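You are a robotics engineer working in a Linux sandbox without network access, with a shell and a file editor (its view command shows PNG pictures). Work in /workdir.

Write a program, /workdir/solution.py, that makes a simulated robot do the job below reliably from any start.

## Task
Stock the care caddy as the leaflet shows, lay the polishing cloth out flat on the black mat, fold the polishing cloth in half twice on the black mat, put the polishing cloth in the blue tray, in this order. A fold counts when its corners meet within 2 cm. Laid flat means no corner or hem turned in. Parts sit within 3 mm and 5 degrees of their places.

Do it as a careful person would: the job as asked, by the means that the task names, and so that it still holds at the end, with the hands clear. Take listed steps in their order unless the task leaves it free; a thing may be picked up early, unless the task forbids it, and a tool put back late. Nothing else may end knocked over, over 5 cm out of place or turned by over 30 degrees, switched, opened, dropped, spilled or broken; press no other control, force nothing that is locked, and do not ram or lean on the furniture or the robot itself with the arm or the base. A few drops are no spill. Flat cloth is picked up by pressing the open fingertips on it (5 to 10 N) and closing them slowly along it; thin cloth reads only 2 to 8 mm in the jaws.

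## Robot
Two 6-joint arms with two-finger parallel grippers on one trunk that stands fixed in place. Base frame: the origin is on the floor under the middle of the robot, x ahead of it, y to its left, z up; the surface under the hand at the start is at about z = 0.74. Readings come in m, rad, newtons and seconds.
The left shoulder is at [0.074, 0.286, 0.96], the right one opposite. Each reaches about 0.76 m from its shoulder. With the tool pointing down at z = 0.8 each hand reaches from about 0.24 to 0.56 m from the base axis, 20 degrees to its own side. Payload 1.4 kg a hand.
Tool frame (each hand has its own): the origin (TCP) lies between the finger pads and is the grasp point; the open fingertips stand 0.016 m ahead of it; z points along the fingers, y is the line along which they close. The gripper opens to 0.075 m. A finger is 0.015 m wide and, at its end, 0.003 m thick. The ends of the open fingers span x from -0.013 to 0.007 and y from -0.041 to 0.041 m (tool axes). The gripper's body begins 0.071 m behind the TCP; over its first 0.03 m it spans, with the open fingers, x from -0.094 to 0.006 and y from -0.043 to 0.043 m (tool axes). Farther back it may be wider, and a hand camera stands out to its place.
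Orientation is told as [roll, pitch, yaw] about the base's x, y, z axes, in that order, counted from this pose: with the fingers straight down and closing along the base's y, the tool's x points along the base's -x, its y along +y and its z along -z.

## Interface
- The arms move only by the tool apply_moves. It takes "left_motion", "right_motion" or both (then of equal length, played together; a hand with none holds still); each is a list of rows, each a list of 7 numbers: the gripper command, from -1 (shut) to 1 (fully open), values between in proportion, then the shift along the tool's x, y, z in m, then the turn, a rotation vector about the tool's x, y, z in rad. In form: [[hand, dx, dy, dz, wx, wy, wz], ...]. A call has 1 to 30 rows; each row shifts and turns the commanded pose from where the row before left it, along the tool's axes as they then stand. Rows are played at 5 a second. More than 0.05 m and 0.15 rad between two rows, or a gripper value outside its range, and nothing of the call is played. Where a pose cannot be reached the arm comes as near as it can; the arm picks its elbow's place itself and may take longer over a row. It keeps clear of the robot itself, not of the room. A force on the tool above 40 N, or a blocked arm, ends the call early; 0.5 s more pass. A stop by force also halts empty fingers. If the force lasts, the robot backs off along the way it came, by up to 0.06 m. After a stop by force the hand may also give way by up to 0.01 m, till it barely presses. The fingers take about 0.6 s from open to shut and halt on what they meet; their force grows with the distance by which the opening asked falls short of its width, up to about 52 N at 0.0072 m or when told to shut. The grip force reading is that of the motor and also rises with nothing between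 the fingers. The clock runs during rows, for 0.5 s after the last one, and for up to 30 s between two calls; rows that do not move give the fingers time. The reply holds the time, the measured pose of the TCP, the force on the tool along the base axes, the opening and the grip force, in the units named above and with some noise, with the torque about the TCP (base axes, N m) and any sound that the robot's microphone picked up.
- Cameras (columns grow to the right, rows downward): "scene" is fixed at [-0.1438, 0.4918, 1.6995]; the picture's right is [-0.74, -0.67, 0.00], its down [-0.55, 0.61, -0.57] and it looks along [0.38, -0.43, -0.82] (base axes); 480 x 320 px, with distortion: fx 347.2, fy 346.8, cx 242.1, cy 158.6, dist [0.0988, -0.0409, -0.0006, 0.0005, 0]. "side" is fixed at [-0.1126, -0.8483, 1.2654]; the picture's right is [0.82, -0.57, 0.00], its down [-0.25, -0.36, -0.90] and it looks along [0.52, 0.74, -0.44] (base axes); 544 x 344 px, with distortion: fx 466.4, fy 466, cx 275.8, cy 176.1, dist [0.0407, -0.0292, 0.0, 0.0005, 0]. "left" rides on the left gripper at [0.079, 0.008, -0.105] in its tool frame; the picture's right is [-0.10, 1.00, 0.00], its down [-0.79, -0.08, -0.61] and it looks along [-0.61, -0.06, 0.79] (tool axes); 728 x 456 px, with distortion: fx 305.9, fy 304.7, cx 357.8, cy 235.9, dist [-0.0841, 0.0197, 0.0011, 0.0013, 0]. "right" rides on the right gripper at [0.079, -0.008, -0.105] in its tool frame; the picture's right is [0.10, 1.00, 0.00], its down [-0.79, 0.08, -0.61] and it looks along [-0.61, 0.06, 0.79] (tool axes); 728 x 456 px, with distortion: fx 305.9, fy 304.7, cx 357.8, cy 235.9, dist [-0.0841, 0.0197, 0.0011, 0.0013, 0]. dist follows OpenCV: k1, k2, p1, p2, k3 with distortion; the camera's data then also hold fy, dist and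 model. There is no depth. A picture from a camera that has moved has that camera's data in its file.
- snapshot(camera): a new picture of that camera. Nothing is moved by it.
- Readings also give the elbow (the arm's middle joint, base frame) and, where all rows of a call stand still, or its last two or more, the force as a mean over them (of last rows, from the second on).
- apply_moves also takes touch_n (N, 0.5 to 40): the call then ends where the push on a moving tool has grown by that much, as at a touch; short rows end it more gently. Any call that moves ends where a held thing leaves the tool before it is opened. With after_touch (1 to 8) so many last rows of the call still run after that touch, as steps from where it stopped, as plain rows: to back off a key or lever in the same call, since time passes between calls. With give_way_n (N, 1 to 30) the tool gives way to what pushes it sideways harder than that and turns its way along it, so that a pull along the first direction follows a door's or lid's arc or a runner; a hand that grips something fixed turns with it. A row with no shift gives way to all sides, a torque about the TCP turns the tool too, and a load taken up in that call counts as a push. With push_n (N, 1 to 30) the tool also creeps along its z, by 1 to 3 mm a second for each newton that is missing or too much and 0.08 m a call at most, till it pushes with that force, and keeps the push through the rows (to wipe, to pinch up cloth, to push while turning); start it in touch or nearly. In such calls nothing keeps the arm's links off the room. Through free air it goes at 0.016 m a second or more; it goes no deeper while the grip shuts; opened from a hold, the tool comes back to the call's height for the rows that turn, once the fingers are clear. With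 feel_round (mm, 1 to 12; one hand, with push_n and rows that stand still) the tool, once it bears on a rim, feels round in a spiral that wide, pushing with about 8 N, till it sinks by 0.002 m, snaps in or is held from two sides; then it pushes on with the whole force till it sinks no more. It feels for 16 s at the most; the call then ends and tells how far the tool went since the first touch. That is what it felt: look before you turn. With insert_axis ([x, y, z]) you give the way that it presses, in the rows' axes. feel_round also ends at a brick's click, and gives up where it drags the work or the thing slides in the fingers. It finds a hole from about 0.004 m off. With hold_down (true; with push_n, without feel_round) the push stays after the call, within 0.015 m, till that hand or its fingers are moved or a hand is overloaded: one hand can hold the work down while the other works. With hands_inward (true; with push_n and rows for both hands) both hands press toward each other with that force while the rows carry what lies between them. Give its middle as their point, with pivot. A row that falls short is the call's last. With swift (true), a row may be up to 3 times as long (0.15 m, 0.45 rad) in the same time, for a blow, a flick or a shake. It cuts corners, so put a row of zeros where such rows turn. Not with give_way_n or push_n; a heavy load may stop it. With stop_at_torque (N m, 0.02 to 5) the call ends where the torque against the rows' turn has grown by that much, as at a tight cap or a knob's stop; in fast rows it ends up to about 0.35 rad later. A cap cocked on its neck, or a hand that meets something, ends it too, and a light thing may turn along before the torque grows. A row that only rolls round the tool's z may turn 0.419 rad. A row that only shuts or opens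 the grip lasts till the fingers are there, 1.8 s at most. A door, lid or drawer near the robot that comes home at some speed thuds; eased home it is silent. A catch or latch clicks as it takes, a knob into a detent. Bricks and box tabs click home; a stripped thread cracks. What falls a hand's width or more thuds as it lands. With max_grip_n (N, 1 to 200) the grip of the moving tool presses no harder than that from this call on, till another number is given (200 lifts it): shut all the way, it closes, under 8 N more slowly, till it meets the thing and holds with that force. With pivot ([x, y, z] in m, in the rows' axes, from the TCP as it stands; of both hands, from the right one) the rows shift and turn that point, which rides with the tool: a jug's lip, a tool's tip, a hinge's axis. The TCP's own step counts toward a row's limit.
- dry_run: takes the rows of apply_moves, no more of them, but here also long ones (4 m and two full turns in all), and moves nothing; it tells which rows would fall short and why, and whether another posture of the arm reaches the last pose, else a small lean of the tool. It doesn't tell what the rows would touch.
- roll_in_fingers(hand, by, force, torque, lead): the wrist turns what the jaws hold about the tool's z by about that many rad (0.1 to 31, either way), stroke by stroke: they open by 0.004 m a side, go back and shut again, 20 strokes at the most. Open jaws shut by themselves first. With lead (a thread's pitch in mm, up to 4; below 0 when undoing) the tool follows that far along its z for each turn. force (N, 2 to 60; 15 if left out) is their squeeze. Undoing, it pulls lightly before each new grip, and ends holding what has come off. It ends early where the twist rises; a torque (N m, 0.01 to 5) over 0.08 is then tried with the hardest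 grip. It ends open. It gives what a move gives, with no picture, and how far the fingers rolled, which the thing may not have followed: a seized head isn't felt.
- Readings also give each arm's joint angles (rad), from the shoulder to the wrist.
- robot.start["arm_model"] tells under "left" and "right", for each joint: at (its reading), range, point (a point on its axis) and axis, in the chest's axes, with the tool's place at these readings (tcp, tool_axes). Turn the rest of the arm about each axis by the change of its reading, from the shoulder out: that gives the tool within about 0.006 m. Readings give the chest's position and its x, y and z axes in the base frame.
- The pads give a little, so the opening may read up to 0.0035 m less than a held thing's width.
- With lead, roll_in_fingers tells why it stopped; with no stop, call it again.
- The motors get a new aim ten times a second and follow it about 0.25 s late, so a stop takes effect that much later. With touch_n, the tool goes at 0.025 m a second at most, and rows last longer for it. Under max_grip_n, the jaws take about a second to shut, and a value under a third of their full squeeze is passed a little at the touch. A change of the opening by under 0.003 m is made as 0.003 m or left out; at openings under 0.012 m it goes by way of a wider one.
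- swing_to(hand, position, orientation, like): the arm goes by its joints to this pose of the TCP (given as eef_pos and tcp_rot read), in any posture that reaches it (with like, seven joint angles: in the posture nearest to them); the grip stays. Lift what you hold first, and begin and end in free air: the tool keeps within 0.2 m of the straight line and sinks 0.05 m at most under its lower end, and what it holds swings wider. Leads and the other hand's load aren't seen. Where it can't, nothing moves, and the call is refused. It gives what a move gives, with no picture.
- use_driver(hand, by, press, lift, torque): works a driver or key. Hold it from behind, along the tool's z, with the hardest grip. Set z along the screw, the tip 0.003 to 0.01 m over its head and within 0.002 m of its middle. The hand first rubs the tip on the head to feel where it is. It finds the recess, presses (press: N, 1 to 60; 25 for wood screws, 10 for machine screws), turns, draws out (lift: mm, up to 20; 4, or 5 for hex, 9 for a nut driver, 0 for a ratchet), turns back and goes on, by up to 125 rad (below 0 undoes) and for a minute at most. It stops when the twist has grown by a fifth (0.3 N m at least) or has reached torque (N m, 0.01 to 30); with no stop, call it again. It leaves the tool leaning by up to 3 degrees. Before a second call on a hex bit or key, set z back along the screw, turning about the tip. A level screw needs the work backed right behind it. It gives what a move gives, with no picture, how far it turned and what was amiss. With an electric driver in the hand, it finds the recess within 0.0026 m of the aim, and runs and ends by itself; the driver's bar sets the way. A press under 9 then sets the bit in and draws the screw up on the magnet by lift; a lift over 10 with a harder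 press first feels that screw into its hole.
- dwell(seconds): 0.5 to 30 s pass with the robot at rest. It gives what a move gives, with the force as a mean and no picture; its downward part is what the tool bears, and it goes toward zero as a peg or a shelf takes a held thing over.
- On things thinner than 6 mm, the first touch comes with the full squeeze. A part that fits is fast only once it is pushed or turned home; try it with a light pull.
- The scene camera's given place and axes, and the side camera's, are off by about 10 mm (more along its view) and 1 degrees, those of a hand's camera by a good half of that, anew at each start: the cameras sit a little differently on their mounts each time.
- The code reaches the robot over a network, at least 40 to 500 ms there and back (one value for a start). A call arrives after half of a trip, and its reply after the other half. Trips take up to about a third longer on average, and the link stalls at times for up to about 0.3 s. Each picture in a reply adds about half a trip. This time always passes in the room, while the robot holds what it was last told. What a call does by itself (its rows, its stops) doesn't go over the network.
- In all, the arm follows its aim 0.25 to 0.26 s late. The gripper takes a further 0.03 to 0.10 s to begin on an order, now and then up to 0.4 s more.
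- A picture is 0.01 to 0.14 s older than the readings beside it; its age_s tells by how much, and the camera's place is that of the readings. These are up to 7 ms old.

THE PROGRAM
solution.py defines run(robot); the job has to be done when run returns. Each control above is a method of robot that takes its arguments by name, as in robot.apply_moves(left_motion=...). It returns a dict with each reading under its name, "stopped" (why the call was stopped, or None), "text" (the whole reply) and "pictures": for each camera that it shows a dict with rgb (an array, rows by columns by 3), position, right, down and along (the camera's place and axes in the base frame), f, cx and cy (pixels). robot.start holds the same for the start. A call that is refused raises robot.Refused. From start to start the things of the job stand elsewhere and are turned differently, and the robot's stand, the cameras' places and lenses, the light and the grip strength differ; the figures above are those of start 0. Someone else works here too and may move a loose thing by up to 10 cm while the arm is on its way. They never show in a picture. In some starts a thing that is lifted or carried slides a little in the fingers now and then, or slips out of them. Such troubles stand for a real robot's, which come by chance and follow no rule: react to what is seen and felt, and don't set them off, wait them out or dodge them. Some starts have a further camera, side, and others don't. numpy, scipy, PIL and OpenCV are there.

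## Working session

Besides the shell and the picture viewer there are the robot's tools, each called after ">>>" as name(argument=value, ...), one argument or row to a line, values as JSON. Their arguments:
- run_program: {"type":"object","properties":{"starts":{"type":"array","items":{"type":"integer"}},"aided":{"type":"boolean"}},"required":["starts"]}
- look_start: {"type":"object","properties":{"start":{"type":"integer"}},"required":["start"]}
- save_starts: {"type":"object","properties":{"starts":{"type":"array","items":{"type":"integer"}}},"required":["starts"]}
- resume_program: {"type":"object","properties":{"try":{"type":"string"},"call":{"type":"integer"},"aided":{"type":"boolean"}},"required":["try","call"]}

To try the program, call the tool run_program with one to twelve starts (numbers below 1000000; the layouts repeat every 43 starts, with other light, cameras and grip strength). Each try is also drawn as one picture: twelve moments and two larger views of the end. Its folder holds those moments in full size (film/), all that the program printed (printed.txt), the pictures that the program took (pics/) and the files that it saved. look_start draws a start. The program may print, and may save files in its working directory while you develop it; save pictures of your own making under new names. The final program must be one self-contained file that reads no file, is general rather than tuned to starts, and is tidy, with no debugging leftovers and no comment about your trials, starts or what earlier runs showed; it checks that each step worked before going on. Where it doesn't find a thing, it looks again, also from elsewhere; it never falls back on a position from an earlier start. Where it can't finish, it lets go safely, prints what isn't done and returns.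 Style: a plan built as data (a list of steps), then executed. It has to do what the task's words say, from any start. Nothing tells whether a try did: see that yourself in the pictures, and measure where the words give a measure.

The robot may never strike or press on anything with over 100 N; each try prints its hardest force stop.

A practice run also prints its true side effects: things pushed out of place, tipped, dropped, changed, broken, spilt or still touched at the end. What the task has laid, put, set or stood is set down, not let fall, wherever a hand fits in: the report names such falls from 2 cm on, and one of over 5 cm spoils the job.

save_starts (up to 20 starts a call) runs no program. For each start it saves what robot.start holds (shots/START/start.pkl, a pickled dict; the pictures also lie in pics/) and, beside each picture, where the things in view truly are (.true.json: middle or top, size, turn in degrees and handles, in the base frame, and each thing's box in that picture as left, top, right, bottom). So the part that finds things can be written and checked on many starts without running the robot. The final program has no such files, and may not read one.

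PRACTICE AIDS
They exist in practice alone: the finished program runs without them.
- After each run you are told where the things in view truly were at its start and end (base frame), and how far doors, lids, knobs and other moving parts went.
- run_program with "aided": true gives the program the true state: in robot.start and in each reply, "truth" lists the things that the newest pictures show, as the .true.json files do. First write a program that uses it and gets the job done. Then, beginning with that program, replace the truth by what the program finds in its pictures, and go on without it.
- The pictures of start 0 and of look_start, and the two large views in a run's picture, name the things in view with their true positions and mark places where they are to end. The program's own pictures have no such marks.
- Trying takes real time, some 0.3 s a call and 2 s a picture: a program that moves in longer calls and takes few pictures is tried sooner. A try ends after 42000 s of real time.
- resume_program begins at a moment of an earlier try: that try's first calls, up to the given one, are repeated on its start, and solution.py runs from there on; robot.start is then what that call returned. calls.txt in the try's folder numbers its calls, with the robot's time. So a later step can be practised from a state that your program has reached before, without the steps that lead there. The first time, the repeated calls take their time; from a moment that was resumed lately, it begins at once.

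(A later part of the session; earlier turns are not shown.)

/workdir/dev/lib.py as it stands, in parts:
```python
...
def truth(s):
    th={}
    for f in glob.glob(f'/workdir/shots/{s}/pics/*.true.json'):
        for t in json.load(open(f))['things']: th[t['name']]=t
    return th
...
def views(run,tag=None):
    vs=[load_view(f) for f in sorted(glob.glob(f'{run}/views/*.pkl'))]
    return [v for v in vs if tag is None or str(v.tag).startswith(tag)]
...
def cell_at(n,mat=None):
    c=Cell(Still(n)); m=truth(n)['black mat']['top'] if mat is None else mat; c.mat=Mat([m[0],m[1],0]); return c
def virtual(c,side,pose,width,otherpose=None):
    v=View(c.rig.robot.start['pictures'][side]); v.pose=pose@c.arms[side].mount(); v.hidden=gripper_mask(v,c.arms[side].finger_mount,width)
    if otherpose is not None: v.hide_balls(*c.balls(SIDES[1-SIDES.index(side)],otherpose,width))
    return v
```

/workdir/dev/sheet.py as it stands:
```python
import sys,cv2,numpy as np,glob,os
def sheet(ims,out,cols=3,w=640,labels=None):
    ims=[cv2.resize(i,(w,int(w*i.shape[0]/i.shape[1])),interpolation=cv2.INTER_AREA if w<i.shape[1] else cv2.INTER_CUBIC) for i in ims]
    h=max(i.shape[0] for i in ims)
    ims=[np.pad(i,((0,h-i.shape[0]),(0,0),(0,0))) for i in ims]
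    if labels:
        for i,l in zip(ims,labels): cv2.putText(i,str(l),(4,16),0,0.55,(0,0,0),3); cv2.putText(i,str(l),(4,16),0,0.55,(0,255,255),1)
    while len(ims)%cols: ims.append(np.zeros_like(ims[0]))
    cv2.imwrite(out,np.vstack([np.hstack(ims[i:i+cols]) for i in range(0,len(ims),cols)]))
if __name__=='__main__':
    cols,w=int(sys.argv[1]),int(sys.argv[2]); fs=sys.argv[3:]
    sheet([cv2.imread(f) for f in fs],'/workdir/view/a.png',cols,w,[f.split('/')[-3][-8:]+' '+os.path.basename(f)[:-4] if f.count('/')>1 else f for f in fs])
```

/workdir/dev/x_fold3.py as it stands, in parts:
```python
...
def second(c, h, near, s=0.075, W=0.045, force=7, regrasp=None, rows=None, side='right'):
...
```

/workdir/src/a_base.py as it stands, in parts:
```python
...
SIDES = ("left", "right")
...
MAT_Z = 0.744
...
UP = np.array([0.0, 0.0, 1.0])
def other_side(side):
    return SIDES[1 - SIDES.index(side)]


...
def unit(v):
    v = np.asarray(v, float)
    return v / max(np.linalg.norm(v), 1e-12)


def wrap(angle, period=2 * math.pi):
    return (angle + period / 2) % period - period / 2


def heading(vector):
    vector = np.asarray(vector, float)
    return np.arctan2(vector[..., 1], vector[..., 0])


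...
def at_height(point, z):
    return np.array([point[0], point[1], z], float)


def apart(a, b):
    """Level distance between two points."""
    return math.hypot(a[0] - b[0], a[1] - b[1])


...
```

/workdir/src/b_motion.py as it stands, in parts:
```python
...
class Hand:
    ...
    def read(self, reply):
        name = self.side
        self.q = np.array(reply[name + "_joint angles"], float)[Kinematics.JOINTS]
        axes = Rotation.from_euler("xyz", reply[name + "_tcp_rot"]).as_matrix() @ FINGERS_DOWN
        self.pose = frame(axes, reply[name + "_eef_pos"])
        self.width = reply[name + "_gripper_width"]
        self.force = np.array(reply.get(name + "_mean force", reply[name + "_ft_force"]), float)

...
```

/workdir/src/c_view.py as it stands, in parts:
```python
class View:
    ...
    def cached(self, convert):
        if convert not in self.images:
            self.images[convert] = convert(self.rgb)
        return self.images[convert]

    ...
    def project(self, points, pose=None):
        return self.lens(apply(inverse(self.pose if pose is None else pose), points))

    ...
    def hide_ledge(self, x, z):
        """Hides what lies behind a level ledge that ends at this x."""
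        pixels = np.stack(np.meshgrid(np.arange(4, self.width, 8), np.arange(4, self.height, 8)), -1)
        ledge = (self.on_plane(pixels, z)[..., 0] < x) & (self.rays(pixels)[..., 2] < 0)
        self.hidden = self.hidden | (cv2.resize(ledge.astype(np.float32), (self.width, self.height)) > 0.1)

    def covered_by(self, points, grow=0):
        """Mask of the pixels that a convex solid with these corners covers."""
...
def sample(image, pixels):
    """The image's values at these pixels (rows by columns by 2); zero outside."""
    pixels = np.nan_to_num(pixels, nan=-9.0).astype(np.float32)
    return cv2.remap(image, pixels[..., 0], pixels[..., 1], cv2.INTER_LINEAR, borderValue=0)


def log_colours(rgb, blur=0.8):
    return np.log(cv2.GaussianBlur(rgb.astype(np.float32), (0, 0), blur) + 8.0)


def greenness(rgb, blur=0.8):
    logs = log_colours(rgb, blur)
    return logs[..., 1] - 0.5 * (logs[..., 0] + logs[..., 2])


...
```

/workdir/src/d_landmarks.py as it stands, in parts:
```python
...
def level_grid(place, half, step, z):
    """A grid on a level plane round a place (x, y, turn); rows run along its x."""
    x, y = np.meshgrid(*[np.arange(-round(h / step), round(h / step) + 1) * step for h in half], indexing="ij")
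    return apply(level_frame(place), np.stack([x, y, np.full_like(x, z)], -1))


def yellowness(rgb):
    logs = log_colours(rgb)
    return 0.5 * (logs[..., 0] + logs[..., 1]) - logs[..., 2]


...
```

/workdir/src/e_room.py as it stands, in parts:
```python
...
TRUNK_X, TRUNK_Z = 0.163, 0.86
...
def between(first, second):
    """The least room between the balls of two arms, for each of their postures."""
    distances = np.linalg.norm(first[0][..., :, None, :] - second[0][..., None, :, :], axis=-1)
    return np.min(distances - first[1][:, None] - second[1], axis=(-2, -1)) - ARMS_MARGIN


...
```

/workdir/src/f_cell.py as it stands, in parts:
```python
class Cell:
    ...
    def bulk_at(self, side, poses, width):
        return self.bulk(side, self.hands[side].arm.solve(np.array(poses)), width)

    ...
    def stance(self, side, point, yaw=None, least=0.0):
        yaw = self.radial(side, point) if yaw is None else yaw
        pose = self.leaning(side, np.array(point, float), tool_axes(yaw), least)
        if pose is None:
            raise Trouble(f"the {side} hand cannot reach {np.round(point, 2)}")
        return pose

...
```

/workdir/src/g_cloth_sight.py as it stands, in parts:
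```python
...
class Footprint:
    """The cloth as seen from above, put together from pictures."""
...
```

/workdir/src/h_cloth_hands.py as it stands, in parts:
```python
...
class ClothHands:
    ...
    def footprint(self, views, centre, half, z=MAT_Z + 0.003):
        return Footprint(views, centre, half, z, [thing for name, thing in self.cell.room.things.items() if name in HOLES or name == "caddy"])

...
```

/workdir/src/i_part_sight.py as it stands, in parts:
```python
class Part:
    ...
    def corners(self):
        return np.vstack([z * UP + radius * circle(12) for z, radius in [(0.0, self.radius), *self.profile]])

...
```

```bash
cd /workdir && cat > dev/t_tips.py <<'E'
from lib import *
D=[]
for run in sorted(sum([glob.glob(f'runs/{r}_start*') for r in sys.argv[1:]],[])):
    vs=views(run,'over')
    for a,b in zip(vs[::2],vs[1::2]):
        t=a.truth['polishing cloth']; f=Footprint([a,b],a.mat,0.3,MAT_Z+0.003)
        if f.area<0.01: continue
        rough=np.full(f.grid.shape[:2],np.inf,np.float32); acc=0; n=0
        for v in (a,b):
            px=v.project(f.grid); seen=ndimage.binary_erosion(sample((~v.hidden).astype(np.float32),px)>.99,iterations=3)
            L=sample(log_colours(v.rgb),px); g=np.hypot(*np.gradient(cv2.GaussianBlur(L[...,:2].mean(axis=2),(0,0),1.5)))
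            ok=seen&ndimage.binary_erosion(sample(v.cached(clothiness),px)>1,iterations=5)&f.mask; acc=acc+g*ok; n=n+ok
        G=np.where(n>0,acc/np.maximum(n,1),np.nan)
        tips=[]
        for tp in f.tips():
            d=np.linalg.norm(f.grid[...,:2]-tp.point[:2],axis=2); x=dict(tp.__dict__)
            x['rough']=[np.nanmean(G[d<r]) if np.isfinite(G[d<r]).any() else 0.02 for r in (0.03,0.05,0.08)]; x['fill']=[f.mask[d<r].mean() for r in (0.03,0.05,0.08)]
            tips.append(x)
        D.append(dict(name=f"{run[6:8]}_{run[14:]}:{a.name[:3]}",k=np.array(t['own_corners']),open=t['lies_open'],outline=f.outline,free=f.free,area=f.area,middle=f.middle,tips=tips))
pickle.dump(D,open('dev/tips.pkl','wb')); print(len(D))
E
./py dev/t_tips.py 009 011 012; cat > dev/t.py <<'E'
from lib import *
from scipy.optimize import minimize
from scipy.stats import rankdata
D=pickle.load(open('dev/tips.pkl','rb'))
def logit(X,Y,l=0.3):
    X=np.c_[X,np.ones(len(X))]; sd=np.r_[X[:,:-1].std(0),0]
    w=minimize(lambda w:np.logaddexp(0,-(2*Y-1)*(X@w)).sum()+l*((w*sd)**2).sum(),np.zeros(X.shape[1])).x; s=X@w
    return w,(rankdata(s)[Y].sum()-Y.sum()*(Y.sum()+1)/2)/Y.sum()/(~Y).sum(),s
def F(d,t):
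    hull=np.max((d['outline']-t['point'])@-t['inward'])
    return dict(wide=max(t['angle']-1.7,0),narrow=max(1.3-t['angle'],0),blunt=t['blunt'],mn=min(min(t['arms']),0.08),mx=min(max(t['arms']),0.25),far=apart(t['point'],d['middle']),
      r3=np.log(t['rough'][0]+.002),r5=np.log(t['rough'][1]+.002),r8=np.log(t['rough'][2]+.002),f5=t['fill'][1],f8=t['fill'][2],hull=min(hull,0.02),area=d['area'])
R=[];Y=[]
for d in D:
    for t in d['tips']:
        ds=np.linalg.norm((d['k']-t['point'])[:,:2],axis=1); t['id']=int(np.argmin(ds)); ds=np.sort(ds); t['ok']=ds[0]<0.022 and ds[1]>0.035
        if d['open']<0.85: R.append(F(d,t)); Y.append(t['ok'])
Y=np.array(Y); keys=list(R[0]); use=[]
for _ in range(7):
    b=max((k for k in keys if k not in use),key=lambda k:logit(np.array([[r[j] for j in use+[k]] for r in R]),Y)[1]); use.append(b)
    w,auc,_=logit(np.array([[r[j] for j in use] for r in R]),Y); print(use,round(auc,3),w.round(2))
E
./py dev/t.py
```

```text
183
['f5'] 0.795 [-20.41   6.15]
['f5', 'area'] 0.815 [-20.66  34.77   4.92]
['f5', 'area', 'wide'] 0.822 [-15.51  34.    -2.61   3.82]
['f5', 'area', 'wide', 'hull'] 0.831 [-12.29  34.25  -3.31 -61.22   3.09]
['f5', 'area', 'wide', 'hull', 'r5'] 0.833 [-12.73  30.19  -3.27 -55.88  -0.27   2.13]
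['f5', 'area', 'wide', 'hull', 'r5', 'r8'] 0.836 [-13.11  35.08  -3.2  -54.21  -0.95   0.81   2.7 ]
['f5', 'area', 'wide', 'hull', 'r5', 'r8', 'mx'] 0.838 [-13.32  38.19  -3.19 -61.08  -0.93   0.7   -1.82   2.46]
```

```bash
cd /workdir && cat >> dev/t.py <<'E'
print('pairs')
R=[];Y=[];G=[]
for n,d in enumerate(D):
    if d['open']>0.85: continue
    T=d['tips']; N=len(d['outline'])
    for t in T:
        x=F(d,t); t['p']=1/(1+np.exp(-(3.8-15.5*x['f5']-2.6*x['wide']+34*d['area']))); t['i']=int(np.argmin(np.linalg.norm(d['outline']-t['point'],axis=1)))
    for i,a in enumerate(T):
        for b in T[:i]:
            L=apart(a['point'],b['point'])
            if L<0.1: continue
            u=unit(b['point']-a['point']); off=(d['outline']-a['point'])@np.cross(UP,u); arc=min((a['i']-b['i'])%N,(b['i']-a['i'])%N)*0.001
            R.append(dict(p=np.log(a['p'])+np.log(b['p']),over=max(L-0.285,0),under=max(0.26-L,0),bulge=min(off.max(),-off.min()),arc=abs(arc-0.28),arcover=max(arc-0.3,0),area=d['area'],
               narrow=max(1.3-a['angle'],0)+max(1.3-b['angle'],0), opp=np.cos(heading(a['inward'])-heading(b['inward'])), perp=abs(np.cos(heading(a['inward'])-heading(b['inward']))), mn=min(min(a['arms']),.08)+min(min(b['arms']),.08)))
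            Y.append(a['ok'] and b['ok'] and (a['id']-b['id'])%2==1); G.append(n)
Y=np.array(Y);G=np.array(G); keys=list(R[0]); use=[]; print(len(Y),Y.mean(),len(set(G)),len(set(G[Y])))
for _ in range(6):
    b=max((k for k in keys if k not in use),key=lambda k:logit(np.array([[r[j] for j in use+[k]] for r in R]),Y)[1]); use.append(b)
    w,auc,s=logit(np.array([[r[j] for j in use] for r in R]),Y); top=[np.flatnonzero(G==g)[np.argmax(s[G==g])] for g in set(G)]
    P=1/(1+np.exp(-s[top])); print(use,round(auc,3),w.round(2),'top1',Y[top].sum(),[(int(Y[top][(P>a)&(P<=a+.2)].sum()),int(((P>a)&(P<=a+.2)).sum())) for a in (0,.2,.4,.6,.8)])
E
./py dev/t.py | tail -8
```

```text
pairs
936 0.202991452991453 148 94
['bulge'] 0.768 [-42.47  -0.27] top1 48 [(0, 4), (14, 54), (34, 90), (0, 0), (0, 0)]
['bulge', 'p'] 0.846 [-34.24   1.03   0.86] top1 65 [(7, 18), (9, 36), (31, 69), (18, 25), (0, 0)]
['bulge', 'p', 'arcover'] 0.886 [ -9.7    1.29 -51.47   1.06] top1 69 [(4, 16), (9, 31), (26, 61), (30, 40), (0, 0)]
['bulge', 'p', 'arcover', 'under'] 0.894 [-16.27   1.07 -56.97  -9.76   1.38] top1 77 [(1, 15), (12, 30), (21, 49), (43, 54), (0, 0)]
['bulge', 'p', 'arcover', 'under', 'over'] 0.897 [-18.35   1.06 -38.68 -10.22 -89.07   1.43] top1 77 [(1, 16), (12, 29), (22, 48), (42, 55), (0, 0)]
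['bulge', 'p', 'arcover', 'under', 'over', 'perp'] 0.898 [-10.1    1.08 -37.73  -9.44 -87.88  -1.     1.68] top1 76 [(1, 15), (11, 33), (25, 51), (36, 46), (3, 3)]
```

```bash
cd /workdir && cat dev/x_iron.py | head -30; cat src/a_base.py | sed -n 28,110p; grep -n "^def \|^class \|    def " src/c_view.py src/d_landmarks.py; sed -n '/^def sight/,/^def locate/p' src/d_landmarks.py; cat dev/fake.py
```

```text
def press(c, s, pose, W, force):
    hand = c.hands[s]; c.travel({s: c.above(s, pose, 0.04)}, {s: W}, rest=1); f0 = hand.force[2]; c.move({s: [raised(pose, 0.018), pose]}, speed=0.12, rest=1)
    for _ in range(3):
        if abs(force - hand.force[2]) < 1.5: break
        c.shift({s: -UP*np.clip((force - hand.force[2]) / 500, -0.012, 0.016)}, rest=2)
    say('pressed', f0, hand.force, c.tips(s))
def at_corner(c, h, i, depth, closing_along=True):
    k = corners(); inw = unit((k[(i+2) % 4] - k[i])*[1, 1, 0]); s = 'left' if k[i, 1] > h.middle[1] else 'right'
    p = at_height(k[i] + depth*inw, MAT_Z); _, yaw, lean = h.options(s, Grasp(p, inw), heading(inw) + math.pi/2*closing_along)[0]
    c.travel({other_side(s): c.home(other_side(s))}); say('corner', i, s, math.degrees(yaw), math.degrees(lean), math.degrees(heading(inw)))
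    return s, inw, with_tips_at(p, tool_axes(yaw, lean))
def done(c, s, t):
    c.move({s: c.above(s, c.pose(s), 0.06)}, persist=True); shot(c, s, t)
def tap(c, h, i, depth=0.008, force=10):
    s, inw, pose = at_corner(c, h, i, depth); press(c, s, pose, 0.0, force); shot(c, s, 'down'); c.rig.robot.dwell(seconds=1.5); done(c, s, 'tap')
def unpinch(c, h, i, depth=0.04, force=6, tilt=0.0, W=0.06):
    s, inw, pose = at_corner(c, h, i, depth); pose = with_tips_at(tips_of(pose), rot(tilt*np.cross(UP, inw)) @ pose[:3, :3])
    press(c, s, pose, 0.0, force); shot(c, s, 'down'); hand = c.hands[s]; y = pose[:3, 1]*np.sign(pose[:3, 1] @ -inw)
    c.rig.play({s: [(shifted(hand.goal, w/2*y), grip_for(w)) for w in np.linspace(0.008, W, 7)]}); shot(c, s, 'open'); done(c, s, 'unpinch')
def wipe(c, h, i, depth=0.05, force=3, W=0.0):
    s, inw, pose = at_corner(c, h, i, depth, False); o = other_side(s); k = corners(); p = at_height(k[(i+2) % 4] - 0.1*inw, MAT_Z)
    _, yaw, lean = h.options(o, Grasp(p, X), 0.0)[0]; press(c, o, with_tips_at(p, tool_axes(yaw, lean)), 0.04, 12)
    press(c, s, pose, W, force); shot(c, s, 'down'); c.shift({s: -(depth+0.015)*inw}, speed=0.05); shot(c, s, 'out'); done(c, s, 'wipe'); c.move({o: c.above(o, c.pose(o), 0.06)})
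VAR = dict(I1=lambda c, h, n: [tap(c, h, 0), tap(c, h, 1, 0.02), unpinch(c, h, 3)],
           I2=lambda c, h, n: [unpinch(c, h, 0), unpinch(c, h, 1, tilt=0.06)],
           I3=lambda c, h, n: [wipe(c, h, 0), wipe(c, h, 1, W=0.015)],
           J1=lambda c, h, n: [unpinch(c, h, 1, 0.03, tilt=0.05), unpinch(c, h, 0, 0.03, tilt=0.05)],
           J2=lambda c, h, n: [wipe(c, h, 1, 0.04)])

def rotvec(matrix):
    return Rotation.from_matrix(matrix).as_rotvec()


def unit(v):
    v = np.asarray(v, float)
    return v / max(np.linalg.norm(v), 1e-12)


def wrap(angle, period=2 * math.pi):
    return (angle + period / 2) % period - period / 2


def heading(vector):
    vector = np.asarray(vector, float)
    return np.arctan2(vector[..., 1], vector[..., 0])


def level(angle):
    return np.stack([np.cos(angle), np.sin(angle), np.zeros_like(angle)], -1)


def at_height(point, z):
    return np.array([point[0], point[1], z], float)


def apart(a, b):
    """Level distance between two points."""
    return math.hypot(a[0] - b[0], a[1] - b[1])


def frame(axes, origin):
    pose = np.zeros(np.broadcast_shapes(np.shape(axes)[:-2], np.shape(origin)[:-1]) + (4, 4))
    pose[..., :3, :3], pose[..., :3, 3], pose[..., 3, 3] = axes, origin, 1.0
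    return pose


def standing(point):
    return frame(np.eye(3), point)


def inverse(pose):
    return frame(pose[:3, :3].T, -pose[:3, :3].T @ pose[:3, 3])


def apply(pose, points):
    """Points given in a pose's own axes, in the axes that the pose (or each of several) is given in."""
    points = np.asarray(points, float)
    origin = pose[..., :3, 3] if points.ndim == 1 or pose.ndim == 2 else pose[..., None, :3, 3]
    return points @ np.swapaxes(pose[..., :3, :3], -1, -2) + origin


def nudge(six):
    return frame(rot(six[3:]), six[:3])


def shifted(pose, by):
    return frame(pose[..., :3, :3], pose[..., :3, 3] + by)


def raised(pose, by):
    return shifted(pose, by * UP)


def tool_axes(yaw, lean=0.0):
    """Fingers down, turned by yaw, their tips leaning ahead by lean."""
    return rot(np.multiply.outer(yaw, UP)) @ rot(np.multiply.outer(lean, [0, -1, 0])) @ FINGERS_DOWN


def tips_of(pose):
    return apply(pose, FINGERTIPS)


def with_tips_at(point, axes):
    return frame(axes, point - axes @ FINGERTIPS)


def blend(a, b, share):
    turn = rot(np.multiply.outer(share, rotvec(a[:3, :3].T @ b[:3, :3])))
    return frame(a[:3, :3] @ turn, a[:3, 3] + np.multiply.outer(share, b[:3, 3] - a[:3, 3]))


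src/c_view.py:3:class View:
src/c_view.py:6:    def __init__(self, picture):
src/c_view.py:18:    def cached(self, convert):
src/c_view.py:23:    def lens(self, local):
src/c_view.py:34:    def project(self, points, pose=None):
src/c_view.py:37:    def local_rays(self, pixels):
src/c_view.py:44:    def rays(self, pixels):
src/c_view.py:47:    def on_plane(self, pixels, z):
src/c_view.py:51:    def hide_balls(self, middles, radii):
src/c_view.py:60:    def hide_ledge(self, x, z):
src/c_view.py:66:    def covered_by(self, points, grow=0):
src/c_view.py:76:    def inside(self, pixels, margin=0):
src/c_view.py:81:def sample(image, pixels):
src/c_view.py:87:def log_colours(rgb, blur=0.8):
src/c_view.py:91:def greenness(rgb, blur=0.8):
src/c_view.py:96:def along_line(a, b, count):
src/c_view.py:100:def picture_normals(project, points, tangents, outward):
src/c_view.py:109:def profiles(image, pixels, normals, reach):
src/c_view.py:116:def peaks(score):
src/c_view.py:126:def fit(residuals, guess, spread, scale=1.0, rounds=6):
src/c_view.py:152:def finger_points(shape, width, sign):
src/c_view.py:156:def gripper_mask(view, mount, width, grow=4):
src/c_view.py:167:def finger_outline():
src/c_view.py:184:def find_mount(views, told):
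src/d_landmarks.py:14:def circle(count):
src/d_landmarks.py:19:def rectangle(half, z, count):
src/d_landmarks.py:27:def level_frame(place):
src/d_landmarks.py:31:def level_grid(place, half, step, z):
src/d_landmarks.py:37:def yellowness(rgb):
src/d_landmarks.py:42:def coolness(rgb):
src/d_landmarks.py:47:def warmth(rgb):
src/d_landmarks.py:52:def red_root(rgb):
src/d_landmarks.py:56:class Landmark:
src/d_landmarks.py:59:    def __init__(self, place):
src/d_landmarks.py:62:    def outline(self, eye):
src/d_landmarks.py:67:    def rise(self, view, pixels, normals, reach):
src/d_landmarks.py:71:    def box(self):
src/d_landmarks.py:75:class Mat(Landmark):
src/d_landmarks.py:78:    def edges(self, view, points, pixels, normals, reach):
src/d_landmarks.py:83:class Tray(Landmark):
src/d_landmarks.py:86:    def edges(self, view, points, pixels, normals, reach):
src/d_landmarks.py:90:class Caddy(Landmark):
src/d_landmarks.py:95:    def hole(self, name):
src/d_landmarks.py:98:    def outline(self, eye):
src/d_landmarks.py:105:    def edges(self, view, points, pixels, normals, reach):
src/d_landmarks.py:110:def match_rectangle(view, kind, centre, window, widest_turn=15):
src/d_landmarks.py:134:def match_leaflet(views, mat):
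src/d_landmarks.py:152:def guesses(*spans):
src/d_landmarks.py:158:def match_outline(view, shape, seen_from, reaches, spread, hidden=False, starts=None):
src/d_landmarks.py:164:    def outline(six):
src/d_landmarks.py:171:    def promise(six):
src/d_landmarks.py:188:        def misses(x):
src/d_landmarks.py:198:def sight(view, landmark, place, reaches, spread, hidden=False, starts=None):
src/d_landmarks.py:204:def locate(view, kind, centre, window, widest_turn=15, hidden=False):
def sight(view, landmark, place, reaches, spread, hidden=False, starts=None):
    """Shifts the hand (tool axes) till the landmark's outline lies on the picture's edges."""
    ahead = inverse(view.tool) @ level_frame(place)
    return match_outline(view, landmark, lambda six: inverse(nudge(six) @ view.mount) @ ahead, reaches, spread, hidden, starts)


def locate(view, kind, centre, window, widest_turn=15, hidden=False):
"""kinematic stand-in for the robot, to catch slips in the code before a real run"""
import sys,pickle,json,glob,os,numpy as np,importlib.util
s=int(sys.argv[1]); os.makedirs(f'/tmp/fake/start{s}',exist_ok=True); os.chdir(f'/tmp/fake/start{s}')
sp=importlib.util.spec_from_file_location('solution','/workdir/solution.py'); S=importlib.util.module_from_spec(sp); sys.modules['solution']=S; sp.loader.exec_module(S)
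st=pickle.load(open(f'/workdir/shots/{s}/start.pkl','rb')); th={}
for f in glob.glob(f'/workdir/shots/{s}/pics/*.true.json'):
    for t in json.load(open(f))['things']: th[t['name']]=t
st['truth']=list(th.values())
class R:
    Refused=RuntimeError; start=st
    def __init__(s):
        s.K={k:S.Kinematics(st,k) for k in S.SIDES}; s.p={k:s.K[k].first for k in S.SIDES}; s.q={k:s.K[k].solve(s.p[k]) for k in S.SIDES}; s.r=dict(st); s.t=0
        for k in S.SIDES: s.K[k].range[2,0]=0.38
    def apply_moves(s,**kw):
        for k in S.SIDES:
            for row in kw.get(k+'_motion',[]):
                assert np.linalg.norm(row[1:4])<=0.05 and np.linalg.norm(row[4:])<=0.15 and abs(row[0])<=1,row
                s.p[k]=s.p[k]@S.nudge(np.array(row[1:])); q=s.K[k].solve(s.p[k])
                if not s.K[k].allows(q): print('unreachable row',k,s.p[k][:3,3].round(3),q.round(2),S._STATE['calls'])
                else: s.q[k]=q
                s.r[k+'_gripper_width']=max(0.003,(row[0]+1)/2*0.075)
            s.r[k+'_eef_pos']=s.p[k][:3,3]; s.r[k+'_tcp_rot']=S.Rotation.from_matrix(s.p[k][:3,:3]@S.FINGERS_DOWN).as_euler('xyz'); s.r[k+'_joint angles']=np.insert(s.q[k],2,0)
        s.t+=0.6+0.2*max(len(v) for k,v in kw.items() if 'motion' in k); s.r['t']=round(s.t,1); s.r.pop('arm_model',None)
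        return dict(s.r)
    def snapshot(s,camera):
        pic=dict(st['pictures'].get(camera,st['pictures']['scene']))
        if camera in S.SIDES:
            v=S.View(pic); v.pose=s.p[camera]@S.inverse(s.K[camera].first)@v.told
            pic.update(position=v.pose[:3,3],right=v.pose[:3,0],down=v.pose[:3,1],along=v.pose[:3,2])
            if not hasattr(s,'rays'): s.rays=v.local_rays(np.stack(np.meshgrid(np.arange(v.width),np.arange(v.height)),-1))
            r=s.rays@v.pose[:3,:3].T; P=v.pose[:3,3]+r*((0.744-v.pose[2,3])/np.minimum(r[...,2:],-1e-6))
            im=np.zeros((v.height,v.width,3),np.uint8); im[:]=(110,150,120); m=np.array(th['black mat']['top'])
            im[(abs(P-m)[...,:2]<S.MAT_HALF).all(-1)]=(110,110,115)
            if S._STATE.get('tag')!='survey':
                im[(abs(P-m)[...,:2]<[0.11,0.14]).all(-1)]=(240,200,90); im[(abs(P-th['polishing cloth']['centre'])[...,:2]<0.06).all(-1)]=(240,200,90)
            pic['rgb']=im
            if S._STATE.get('tag')=='over': S._STATE['truth']['polishing cloth']['own_corners']=(m+np.array([[1,1,0],[1,-1,0],[-1,-1,0],[-1,1,0]])*[0.11,0.14,0]).round(3).tolist()
        return dict(pictures={camera:pic},stopped=None)
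    def dry_run(s,**kw): return dict(text='all rows can be reached')
S.run(R()); print(open('log.txt').read()[-int(sys.argv[2]) if len(sys.argv)>2 else -1200:])
```

```bash
cd /workdir && for f in $(grep -lE "variant (I|J)[0-9]" runs/0*/log.txt); do echo "== $f"; grep -E "variant|corner|MEET (tap|unpinch|wipe|end|down|out)" $f | sed -E 's/^\[[^]]*\] //' | cut -c1-135; done | head -60
```

```text
== runs/032_start8/log.txt
variant I1
corner 0 right 41.70603501215494 8.0 131.7060350121549
MEET down {} 0.98 top 0.754 [[557,-225,745],[574,55,752],[290,74,749],[281,-205,753]]
MEET tap {} 0.98 top 0.758 [[553,-223,758],[574,55,752],[290,74,749],[281,-205,753]]
corner 1 left -48.4150472784642 24.000000000000004 -138.41504727846421
MEET down {} 0.98 top 0.759 [[552,-228,759],[591,47,745],[305,81,749],[279,-199,752]]
MEET tap {} 0.98 top 0.757 [[555,-227,757],[581,52,751],[304,80,749],[279,-199,752]]
corner 3 right -50.26915436848125 0.0 39.730845631518804
MEET down {} 0.98 top 0.758 [[555,-227,757],[581,52,751],[304,80,750],[279,-196,755]]
MEET unpinch {} 1.0 top 0.758 [[522,-252,758],[554,26,751],[270,54,749],[242,-228,741]]
MEET end {} 1.0 top 0.758 [[522,-252,758],[554,26,751],[270,54,749],[242,-228,741]]
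== runs/033_start8/log.txt
variant I2
corner 0 right 41.70603501215497 0.0 131.7060350121549
MEET down {} 0.98 top 0.762 [[552,-220,762],[574,55,752],[290,74,749],[281,-205,753]]
MEET unpinch {} 0.97 top 0.759 [[591,-259,759],[603,20,752],[321,36,750],[315,-241,753]]
corner 1 left -47.81555668421122 32.0 -137.8155566842112
MEET down {} 0.98 top 0.76 [[590,-258,760],[611,13,755],[327,39,749],[315,-241,753]]
MEET unpinch {} 0.98 top 0.76 [[590,-258,760],[609,12,753],[327,39,750],[315,-241,753]]
MEET end {} 0.98 top 0.76 [[590,-258,760],[609,12,753],[327,39,750],[315,-241,753]]
== runs/034_start8/log.txt
variant I3
corner 0 right -48.29396498784506 0.0 131.7060350121549
MEET down {} 0.98 top 0.761 [[552,-220,761],[574,55,752],[290,74,749],[281,-205,753]]
MEET out {} 0.98 top 0.754 [[566,-233,745],[574,50,752],[291,74,749],[285,-208,753]]
MEET wipe {} 0.98 top 0.756 [[560,-228,756],[574,50,752],[291,74,749],[285,-208,753]]
corner 1 left 26.756359683307654 24.000000000000004 -138.24364031669236
MEET down {} 0.98 top 0.756 [[560,-228,756],[575,50,753],[291,73,749],[285,-208,753]]
MEET out {} 0.94 top 0.756 [[565,-213,756],[593,65,745],[312,75,750],[284,-205,751]]
MEET wipe {} 0.94 top 0.756 [[563,-214,756],[583,59,750],[307,71,750],[285,-207,753]]
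MEET end {} 0.94 top 0.757 [[563,-214,757],[583,59,750],[307,71,750],[285,-207,753]]
```

```bash
cd /workdir && cat > dev/t_over.py <<'E'
from lib import *
import itertools
res=[]
cells={m:cell_at(0,m) for m in [(0.353,-0.12),(0.353,0.13),(0.43,0.0),(0.503,-0.12),(0.503,0.13)]}
def test(fn):
    out=[]
    for m,c in cells.items():
        try: P={s:fn(c,s,c.hands[s].sign,m) for s in SIDES}
        except Trouble: return None
        room=between(*[c.bulk_at(s,P[s],0.075) for s in SIDES]).min()
        g=level_grid([*m,0],(0.19,0.195),0.006,MAT_Z); n=0
        for s in SIDES:
            v=virtual(c,s,P[s],W,P[other_side(s)]); v.hide_ledge(TRUNK_X+0.006,TRUNK_Z); n=n+(sample((~v.hidden).astype(np.float32),v.project(g))>.99)
        out.append((round(float((n==0).mean()*100),1),round(float((n==2).mean()),2),round(float(room),3)))
    return out
for W,back,out,z,yaw,skew in itertools.product((0.075,0.0),(0.12,0.06,0.0),(0.13,0.17,0.21),(0.99,1.06),(0.45,0.9,1.3),(0.0,0.04)):
    r=test(lambda c,s,sg,m:c.stance(s,[max(m[0]-back+sg*skew,0.27),m[1]+sg*out,z],-sg*yaw))
    if r and min(x[2] for x in r)>0.015: res.append((np.mean([x[0] for x in r]),(W,back,out,z,yaw,skew),r))
for r in sorted(res,key=lambda r:r[0])[:10]: print(r)
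E
time ./py dev/t_over.py
```

```text
(np.float64(0.0), (0.075, 0.12, 0.21, 1.06, 1.3, 0.0), [(0.0, 0.78, 0.203), (0.0, 0.8, 0.202), (0.0, 0.82, 0.204), (0.0, 0.83, 0.204), (0.0, 0.82, 0.204)])
(np.float64(0.0), (0.075, 0.12, 0.21, 1.06, 1.3, 0.04), [(0.0, 0.79, 0.203), (0.0, 0.8, 0.202), (0.0, 0.83, 0.216), (0.0, 0.84, 0.212), (0.0, 0.82, 0.219)])
(np.float64(0.0), (0.075, 0.06, 0.21, 1.06, 0.9, 0.0), [(0.0, 0.87, 0.209), (0.0, 0.85, 0.209), (0.0, 0.88, 0.209), (0.0, 0.85, 0.214), (0.0, 0.84, 0.214)])
(np.float64(0.0), (0.075, 0.06, 0.21, 1.06, 1.3, 0.0), [(0.0, 0.81, 0.202), (0.0, 0.81, 0.202), (0.0, 0.82, 0.201), (0.0, 0.83, 0.207), (0.0, 0.83, 0.207)])
(np.float64(0.0), (0.075, 0.06, 0.21, 1.06, 1.3, 0.04), [(0.0, 0.81, 0.213), (0.0, 0.8, 0.21), (0.0, 0.82, 0.213), (0.0, 0.84, 0.212), (0.0, 0.79, 0.215)])
(np.float64(0.0), (0.0, 0.12, 0.21, 1.06, 1.3, 0.0), [(0.0, 0.73, 0.203), (0.0, 0.69, 0.202), (0.0, 0.76, 0.204), (0.0, 0.74, 0.204), (0.0, 0.71, 0.204)])
(np.float64(0.0), (0.0, 0.12, 0.21, 1.06, 1.3, 0.04), [(0.0, 0.73, 0.203), (0.0, 0.69, 0.202), (0.0, 0.76, 0.216), (0.0, 0.73, 0.212), (0.0, 0.73, 0.219)])
(np.float64(0.0), (0.0, 0.06, 0.13, 0.99, 0.9, 0.0), [(0.0, 0.66, 0.049), (0.0, 0.65, 0.049), (0.0, 0.65, 0.042), (0.0, 0.71, 0.06), (0.0, 0.69, 0.06)])
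(np.float64(0.0), (0.0, 0.06, 0.17, 1.06, 0.9, 0.0), [(0.0, 0.83, 0.143), (0.0, 0.8, 0.143), (0.0, 0.86, 0.142), (0.0, 0.81, 0.147), (0.0, 0.77, 0.147)])
(np.float64(0.0), (0.0, 0.06, 0.21, 1.06, 1.3, 0.0), [(0.0, 0.73, 0.202), (0.0, 0.7, 0.202), (0.0, 0.74, 0.201), (0.0, 0.77, 0.207), (0.0, 0.74, 0.207)])
real	0m29.148s
user	0m25.893s
sys	0m2.295s
```

```bash
cd /workdir && cat > src/g_cloth_sight.py <<'E'


class Tip:
    """A pointed place on the cloth's outline, the way into the cloth from it, and the chance that it is a corner."""

    def __init__(self, point, inward, index, chance=1.0):
        self.point, self.inward, self.index, self.chance = point, inward, index, chance


class Footprint:
    """The cloth as seen from above, put together from pictures."""

    def __init__(self, views, centre, half, z, things=(), step=0.001):
        self.grid, self.step = level_grid([*centre[:2], 0], (half, half), step, z), step
        lowest = np.full(self.grid.shape[:2], np.inf, np.float32)
        for view in views:
            pixels = view.project(self.grid)
            hidden = np.any([view.hidden] + [view.covered_by(thing.corners(), 4) for thing in things], axis=0)
            seen = sample((~hidden).astype(np.float32), pixels) > 0.99
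            lowest = np.where(seen, np.minimum(lowest, sample(view.cached(clothiness), pixels)), lowest)
        self.known = np.isfinite(lowest)
        mask = cv2.morphologyEx((self.known & (lowest > 1)).astype(np.uint8), cv2.MORPH_OPEN, np.ones((2, 2), np.uint8), anchor=(0, 0))
        count, labels, stats, _ = cv2.connectedComponentsWithStats(mask)
        self.area, self.middle, self.outline, self.free = 0.0, np.array(centre), np.zeros((0, 3)), np.zeros(0, bool)
        if count > 1:
            self.mask = ndimage.binary_fill_holes(labels == 1 + np.argmax(stats[1:, cv2.CC_STAT_AREA]))
            self.area = self.mask.sum() * step ** 2
            self.middle = self.grid[self.mask].mean(axis=0)
            self.trace()

    def trace(self):
        """The outline, anticlockwise at even steps, and which of its points are truly the cloth's edge."""
        contour = max(cv2.findContours(self.mask.astype(np.uint8), cv2.RETR_EXTERNAL, cv2.CHAIN_APPROX_NONE)[0], key=len)[:, 0]
        free = ndimage.binary_erosion(self.known, iterations=3)[contour[:, 1], contour[:, 0]]
        points = ndimage.gaussian_filter1d(self.grid[contour[:, 1], contour[:, 0]], 1.0, axis=0, mode="wrap")
        if np.cross(points - self.middle, np.roll(points, -1, axis=0) - self.middle)[:, 2].sum() < 0:
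            points, free = points[::-1], free[::-1]
        run = np.r_[0, np.cumsum(np.linalg.norm(np.diff(points, axis=0, append=points[:1]), axis=1))]
        at = np.arange(0, run[-1], self.step)
        self.outline = np.column_stack([np.interp(at, run, np.r_[column, column[0]]) for column in points.T])
        self.free = np.interp(at, run, np.r_[free, free[0]]) > 0.99

    def at(self, index):
        return self.outline[index % len(self.outline)]

    def straight_run(self, index, way, tolerance=0.004):
        """For how many steps the outline runs straight on from a point."""
        best = 0
        for length in range(20, min(320, len(self.outline) // 2), 5):
            piece = self.at(index + way * np.arange(3, length))
            if np.ptp(piece @ np.cross(UP, unit(piece[-1] - piece[0]))) > tolerance + 0.02 * length * self.step:
                break
            best = length
        return best

    def tips(self, span=22, widest=2.3):
        if len(self.outline) < 6 * span:
            return []
        back, ahead = (np.roll(self.outline, k, axis=0) - self.outline for k in (span, -span))
        angles = np.arctan2(np.cross(ahead, back)[:, 2], np.sum(ahead * back, axis=1)) % (2 * math.pi)
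        sharpest = angles == ndimage.minimum_filter1d(angles, 2 * span + 1, mode="wrap")
        clear = ndimage.minimum_filter1d(self.free, span + 1, mode="wrap")
        found = []
        for i in np.flatnonzero(sharpest & clear & (angles < widest)):
            inward = unit(unit(back[i]) + unit(ahead[i]))
            index = i - 8 + np.argmin(self.at(i + np.arange(-8, 9)) @ inward)
            around = self.mask[np.linalg.norm(self.grid - self.at(index), axis=2) < 0.05].mean()
            odds = math.exp(3.8 - 15.5 * around - 2.6 * max(angles[i] - 1.7, 0) + 34 * self.area)
            found.append(Tip(self.at(index), inward, index, odds / (1 + odds)))
        return found

    def hem_chance(self, first, second):
        """The chance that two tips are the ends of one hem."""
        length, count = apart(first.point, second.point), len(self.outline)
        run = abs(wrap(first.index - second.index, count)) * self.step
        beside = (self.outline - first.point) @ np.cross(UP, unit(second.point - first.point))
        odds = 4 * first.chance * second.chance * math.exp(
            -18 * min(beside.max(), -beside.min()) - 40 * max(run - 0.3, 0) - 10 * max(0.26 - length, 0) - 89 * max(length - 0.285, 0))
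        return odds / (1 + odds)

    def outermost(self, near, outward, within=0.045):
        """The point of the cloth's edge near a place that lies farthest in a direction, or None if it is not in view."""
        close = np.flatnonzero(np.linalg.norm((self.outline - near)[:, :2], axis=1) < within)
        index = close[np.argmax(self.outline[close] @ outward)] if len(close) else None
        return self.outline[index] if index is not None and self.free[index] and apart(self.outline[index], near) < within - 0.003 else None


class Quad:
    """The four straight sides that best fit a footprint; its corners go anticlockwise from the near right one."""

    def __init__(self, footprint):
        outline = footprint.outline
        box = cv2.boxPoints(cv2.minAreaRect((outline[:, :2] * 1000).astype(np.float32))) / 1000
        box = np.column_stack([box, outline[:4, 2]])
        box = box[np.argsort(heading(box - box.mean(axis=0)))]
        lines = []
        for start, end, last in zip(box, np.roll(box, -1, axis=0), np.roll(box, 1, axis=0)):
            along, across = (outline - start) @ np.transpose([way / (way @ way) for way in (end - start, last - start)]).T.T[:, 0], (
                outline - start) @ (last - start) / apart(last, start) ** 2
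            on_side = (np.abs(along - 0.5) < 0.36) & (across < 0.5)
            slope, offset = np.polyfit(along[on_side], across[on_side], 1) if on_side.sum() > 10 else (0, 0)
            lines.append(np.cross(*[at_height(start + s * (end - start) + (offset + slope * s) * (last - start), 1) for s in (0, 1)]))
        meetings = np.cross(lines, np.roll(lines, 1, axis=0))
        self.corners = np.array([at_height(point / point[2], box[0, 2]) for point in meetings])
        self.middle = self.corners.mean(axis=0)
        edges = np.roll(self.corners, -1, axis=0) - self.corners
        self.sides = np.linalg.norm(edges, axis=1)
        self.inwards = np.array([unit(unit(after) - unit(before)) for after, before in zip(edges, np.roll(edges, 1, axis=0))])
        self.missing = np.array([np.min((outline - corner) @ inward) for corner, inward in zip(self.corners, self.inwards)])
        self.yaw = heading(edges[0] - edges[2] + np.cross(edges[1] - edges[3], UP))
        self.size = np.array([self.sides[::2].mean(), self.sides[1::2].mean()])
        self.fill = footprint.area / np.prod(cv2.minAreaRect((outline[:, :2] * 1000).astype(np.float32))[1]) * 1e6


def clothiness(rgb):
    """Over 1 where the picture shows the yellow cloth."""
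    yellow = yellowness(rgb)
    logs = log_colours(rgb)
    tint = np.median(np.append(yellow[(np.abs(yellow) < 0.25) & (np.abs(greenness(rgb)) < 0.1)], 0.0))
    glare = np.clip((np.exp(logs[..., :2].min(axis=2)) - 215) / 30, 0, 1)
    needed = 0.30 - 0.24 * glare
    return (np.minimum((yellow - tint) / needed, 3) * (logs[..., 0] > logs[..., 1] - 0.1)).astype(np.float32)
E
python3 - <<'E'
p='/workdir/src/g_cloth_sight.py'; s=open(p).read()
a=s.index('            along, across = (outline - start)'); b=s.index('            on_side =')
s=s[:a]+'            along, across = [(outline - start) @ way / (way @ way) for way in (end - start, last - start)]\n'+s[b:]
s=s.replace('''        box = cv2.boxPoints(cv2.minAreaRect((outline[:, :2] * 1000).astype(np.float32))) / 1000
        box = np.column_stack([box, outline[:4, 2]])
''','''        box = cv2.boxPoints(cv2.minAreaRect((outline[:, :2] * 1000).astype(np.float32))) / 1000
        box = np.column_stack([box, outline[:4, 2]])
''').replace("footprint.area / np.prod(cv2.minAreaRect((outline[:, :2] * 1000).astype(np.float32))[1]) * 1e6","footprint.area / apart(*box[:2]) / apart(*box[1:3])")
s=s.replace(", np.ones((2, 2), np.uint8), anchor=(0, 0))",", np.ones((3, 3), np.uint8))").replace("cv2.MORPH_OPEN, np.ones((3, 3), np.uint8))","cv2.MORPH_OPEN, None)")
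open(p,'w').write(s)
E
cat > dev/t.py <<'E'
from lib import *
import types
D=pickle.load(open('dev/tips.pkl','rb'))
for d in D:
    if d['open']<0.88: continue
    q=Quad(types.SimpleNamespace(**d)); k=d['k']; ids=[int(np.argmin(np.linalg.norm(k-p,axis=1))) for p in q.corners]
    tr=[(k[i]-p)@w for i,p,w in zip(ids,q.corners,q.inwards)]
    I=lambda v:str((np.array(v)*1000).round().astype(int).tolist()).replace(' ','')
    print(d['name'],d['open'],'free' if d['free'].all() else 'cut ','sides',I(q.sides),'miss',I(q.missing),'true',I(tr),'z',I(k[ids,2]-0.744),'fill %.2f yaw %.0f'%(q.fill,np.degrees(q.yaw)))
E
./py dev/t.py
```

```text
11_1:134 0.93 free sides [268,283,270,290] miss [2,8,2,5] true [-1,9,5,-1] z [5,7,8,3] fill 0.97 yaw 2
11_4:080 0.91 cut  sides [268,290,265,274] miss [-6,5,2,-6] true [-12,5,11,-10] z [1,-1,2,1] fill 0.92 yaw 1
11_4:096 0.96 cut  sides [275,290,274,282] miss [-2,6,5,4] true [-8,3,13,-2] z [1,-3,-1,7] fill 0.93 yaw 0
11_7:044 0.88 cut  sides [245,287,290,259] miss [13,17,4,11] true [60,10,3,13] z [1,1,1,2] fill 0.88 yaw 6
12_0:081 0.96 cut  sides [294,284,267,285] miss [7,14,21,11] true [9,5,-2,17] z [1,7,1,18] fill 0.94 yaw 8
12_0:103 0.88 cut  sides [300,254,242,309] miss [14,13,-21,27] true [20,9,25,29] z [18,1,1,1] fill 0.87 yaw -12
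12_0:119 0.91 cut  sides [290,282,235,290] miss [16,6,25,-10] true [23,0,30,-6] z [17,1,1,1] fill 0.90 yaw -0
12_0:138 0.92 cut  sides [280,287,258,281] miss [8,24,28,-2] true [14,-2,32,3] z [13,1,1,1] fill 0.93 yaw -1
12_0:156 0.96 cut  sides [279,290,280,279] miss [5,16,8,4] true [11,1,8,10] z [14,1,16,8] fill 0.95 yaw -3
12_0:174 0.9 cut  sides [270,275,279,266] miss [-1,-14,-8,11] true [5,5,-5,17] z [1,23,9,16] fill 0.89 yaw 5
12_1:061 0.96 cut  sides [279,280,274,287] miss [4,4,-2,-2] true [1,8,4,-1] z [1,1,11,12] fill 0.95 yaw 2
12_1:077 0.94 free sides [275,287,267,275] miss [-6,7,-4,-3] true [-11,11,4,-5] z [6,1,10,13] fill 0.92 yaw 2
12_10:112 0.92 free sides [280,289,289,254] miss [5,11,14,12] true [10,19,9,28] z [3,27,11,15] fill 0.93 yaw -2
12_10:128 0.96 free sides [284,273,284,284] miss [4,-2,-2,20] true [8,-4,-6,47] z [3,9,11,20] fill 0.95 yaw 7
12_10:144 0.95 free sides [270,282,286,286] miss [3,-2,5,25] true [8,-2,4,42] z [4,3,16,22] fill 0.94 yaw 5
12_10:161 0.95 free sides [259,285,294,287] miss [4,15,12,25] true [10,19,8,43] z [4,3,11,22] fill 0.94 yaw 7
12_11:060 0.93 cut  sides [286,282,259,283] miss [2,10,9,-3] true [1,7,8,3] z [5,3,1,1] fill 0.94 yaw 4
12_2:154 0.9 free sides [258,295,290,256] miss [11,12,-1,10] true [11,7,0,14] z [1,3,9,9] fill 0.92 yaw -8
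12_2:170 0.94 cut  sides [267,262,288,288] miss [5,-15,-8,11] true [4,-13,3,14] z [1,2,3,9] fill 0.93 yaw 4
12_3:066 0.89 free sides [254,320,296,241] miss [-2,31,6,8] true [3,36,13,2] z [3,0,1,11] fill 0.86 yaw -11
12_3:103 0.93 free sides [264,296,275,262] miss [-9,3,5,-4] true [-20,16,13,-15] z [1,6,1,7] fill 0.92 yaw -3
12_3:124 0.88 free sides [287,259,241,309] miss [1,5,-13,21] true [-7,16,50,10] z [1,8,3,6] fill 0.89 yaw -7
12_3:140 0.93 free sides [267,290,273,277] miss [2,0,2,-3] true [-9,14,10,-15] z [1,9,1,7] fill 0.95 yaw 0
12_3:177 0.9 free sides [270,259,270,278] miss [0,-14,5,-6] true [-10,-1,13,-18] z [1,3,1,7] fill 0.91 yaw -1
12_31:066 0.97 free sides [285,272,277,287] miss [7,-2,3,1] true [13,-5,-10,0] z [1,2,1,1] fill 0.93 yaw 1
12_5:110 0.93 cut  sides [269,285,272,278] miss [1,3,7,1] true [-9,8,19,-4] z [18,1,2,4] fill 0.96 yaw -3
12_6:065 0.96 cut  sides [281,286,278,276] miss [-1,6,23,1] true [3,-6,2,16] z [7,15,4,3] fill 0.95 yaw 3
12_6:076 0.96 cut  sides [282,282,277,279] miss [0,7,1,2] true [5,-6,-2,18] z [7,15,4,3] fill 0.94 yaw 3
12_8:062 0.93 free sides [279,272,272,283] miss [6,22,0,2] true [6,41,4,-2] z [16,1,4,1] fill 0.94 yaw -2
12_8:080 0.98 free sides [279,287,279,277] miss [-3,1,3,-2] true [0,11,3,-6] z [9,17,8,5] fill 0.96 yaw -4
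12_9:062 0.94 free sides [277,280,275,282] miss [2,25,0,1] true [1,37,0,6] z [6,1,1,5] fill 0.95 yaw -1
12_9:079 0.97 free sides [279,291,279,285] miss [7,4,14,1] true [5,3,25,5] z [4,6,1,5] fill 0.97 yaw -4
12_9:096 0.89 cut  sides [245,261,288,288] miss [0,2,17,7] true [-2,-12,26,12] z [5,18,1,5] fill 0.90 yaw -1
12_9:112 0.97 free sides [277,288,277,284] miss [9,2,12,-2] true [4,1,25,2] z [4,6,1,6] fill 0.96 yaw -0
```

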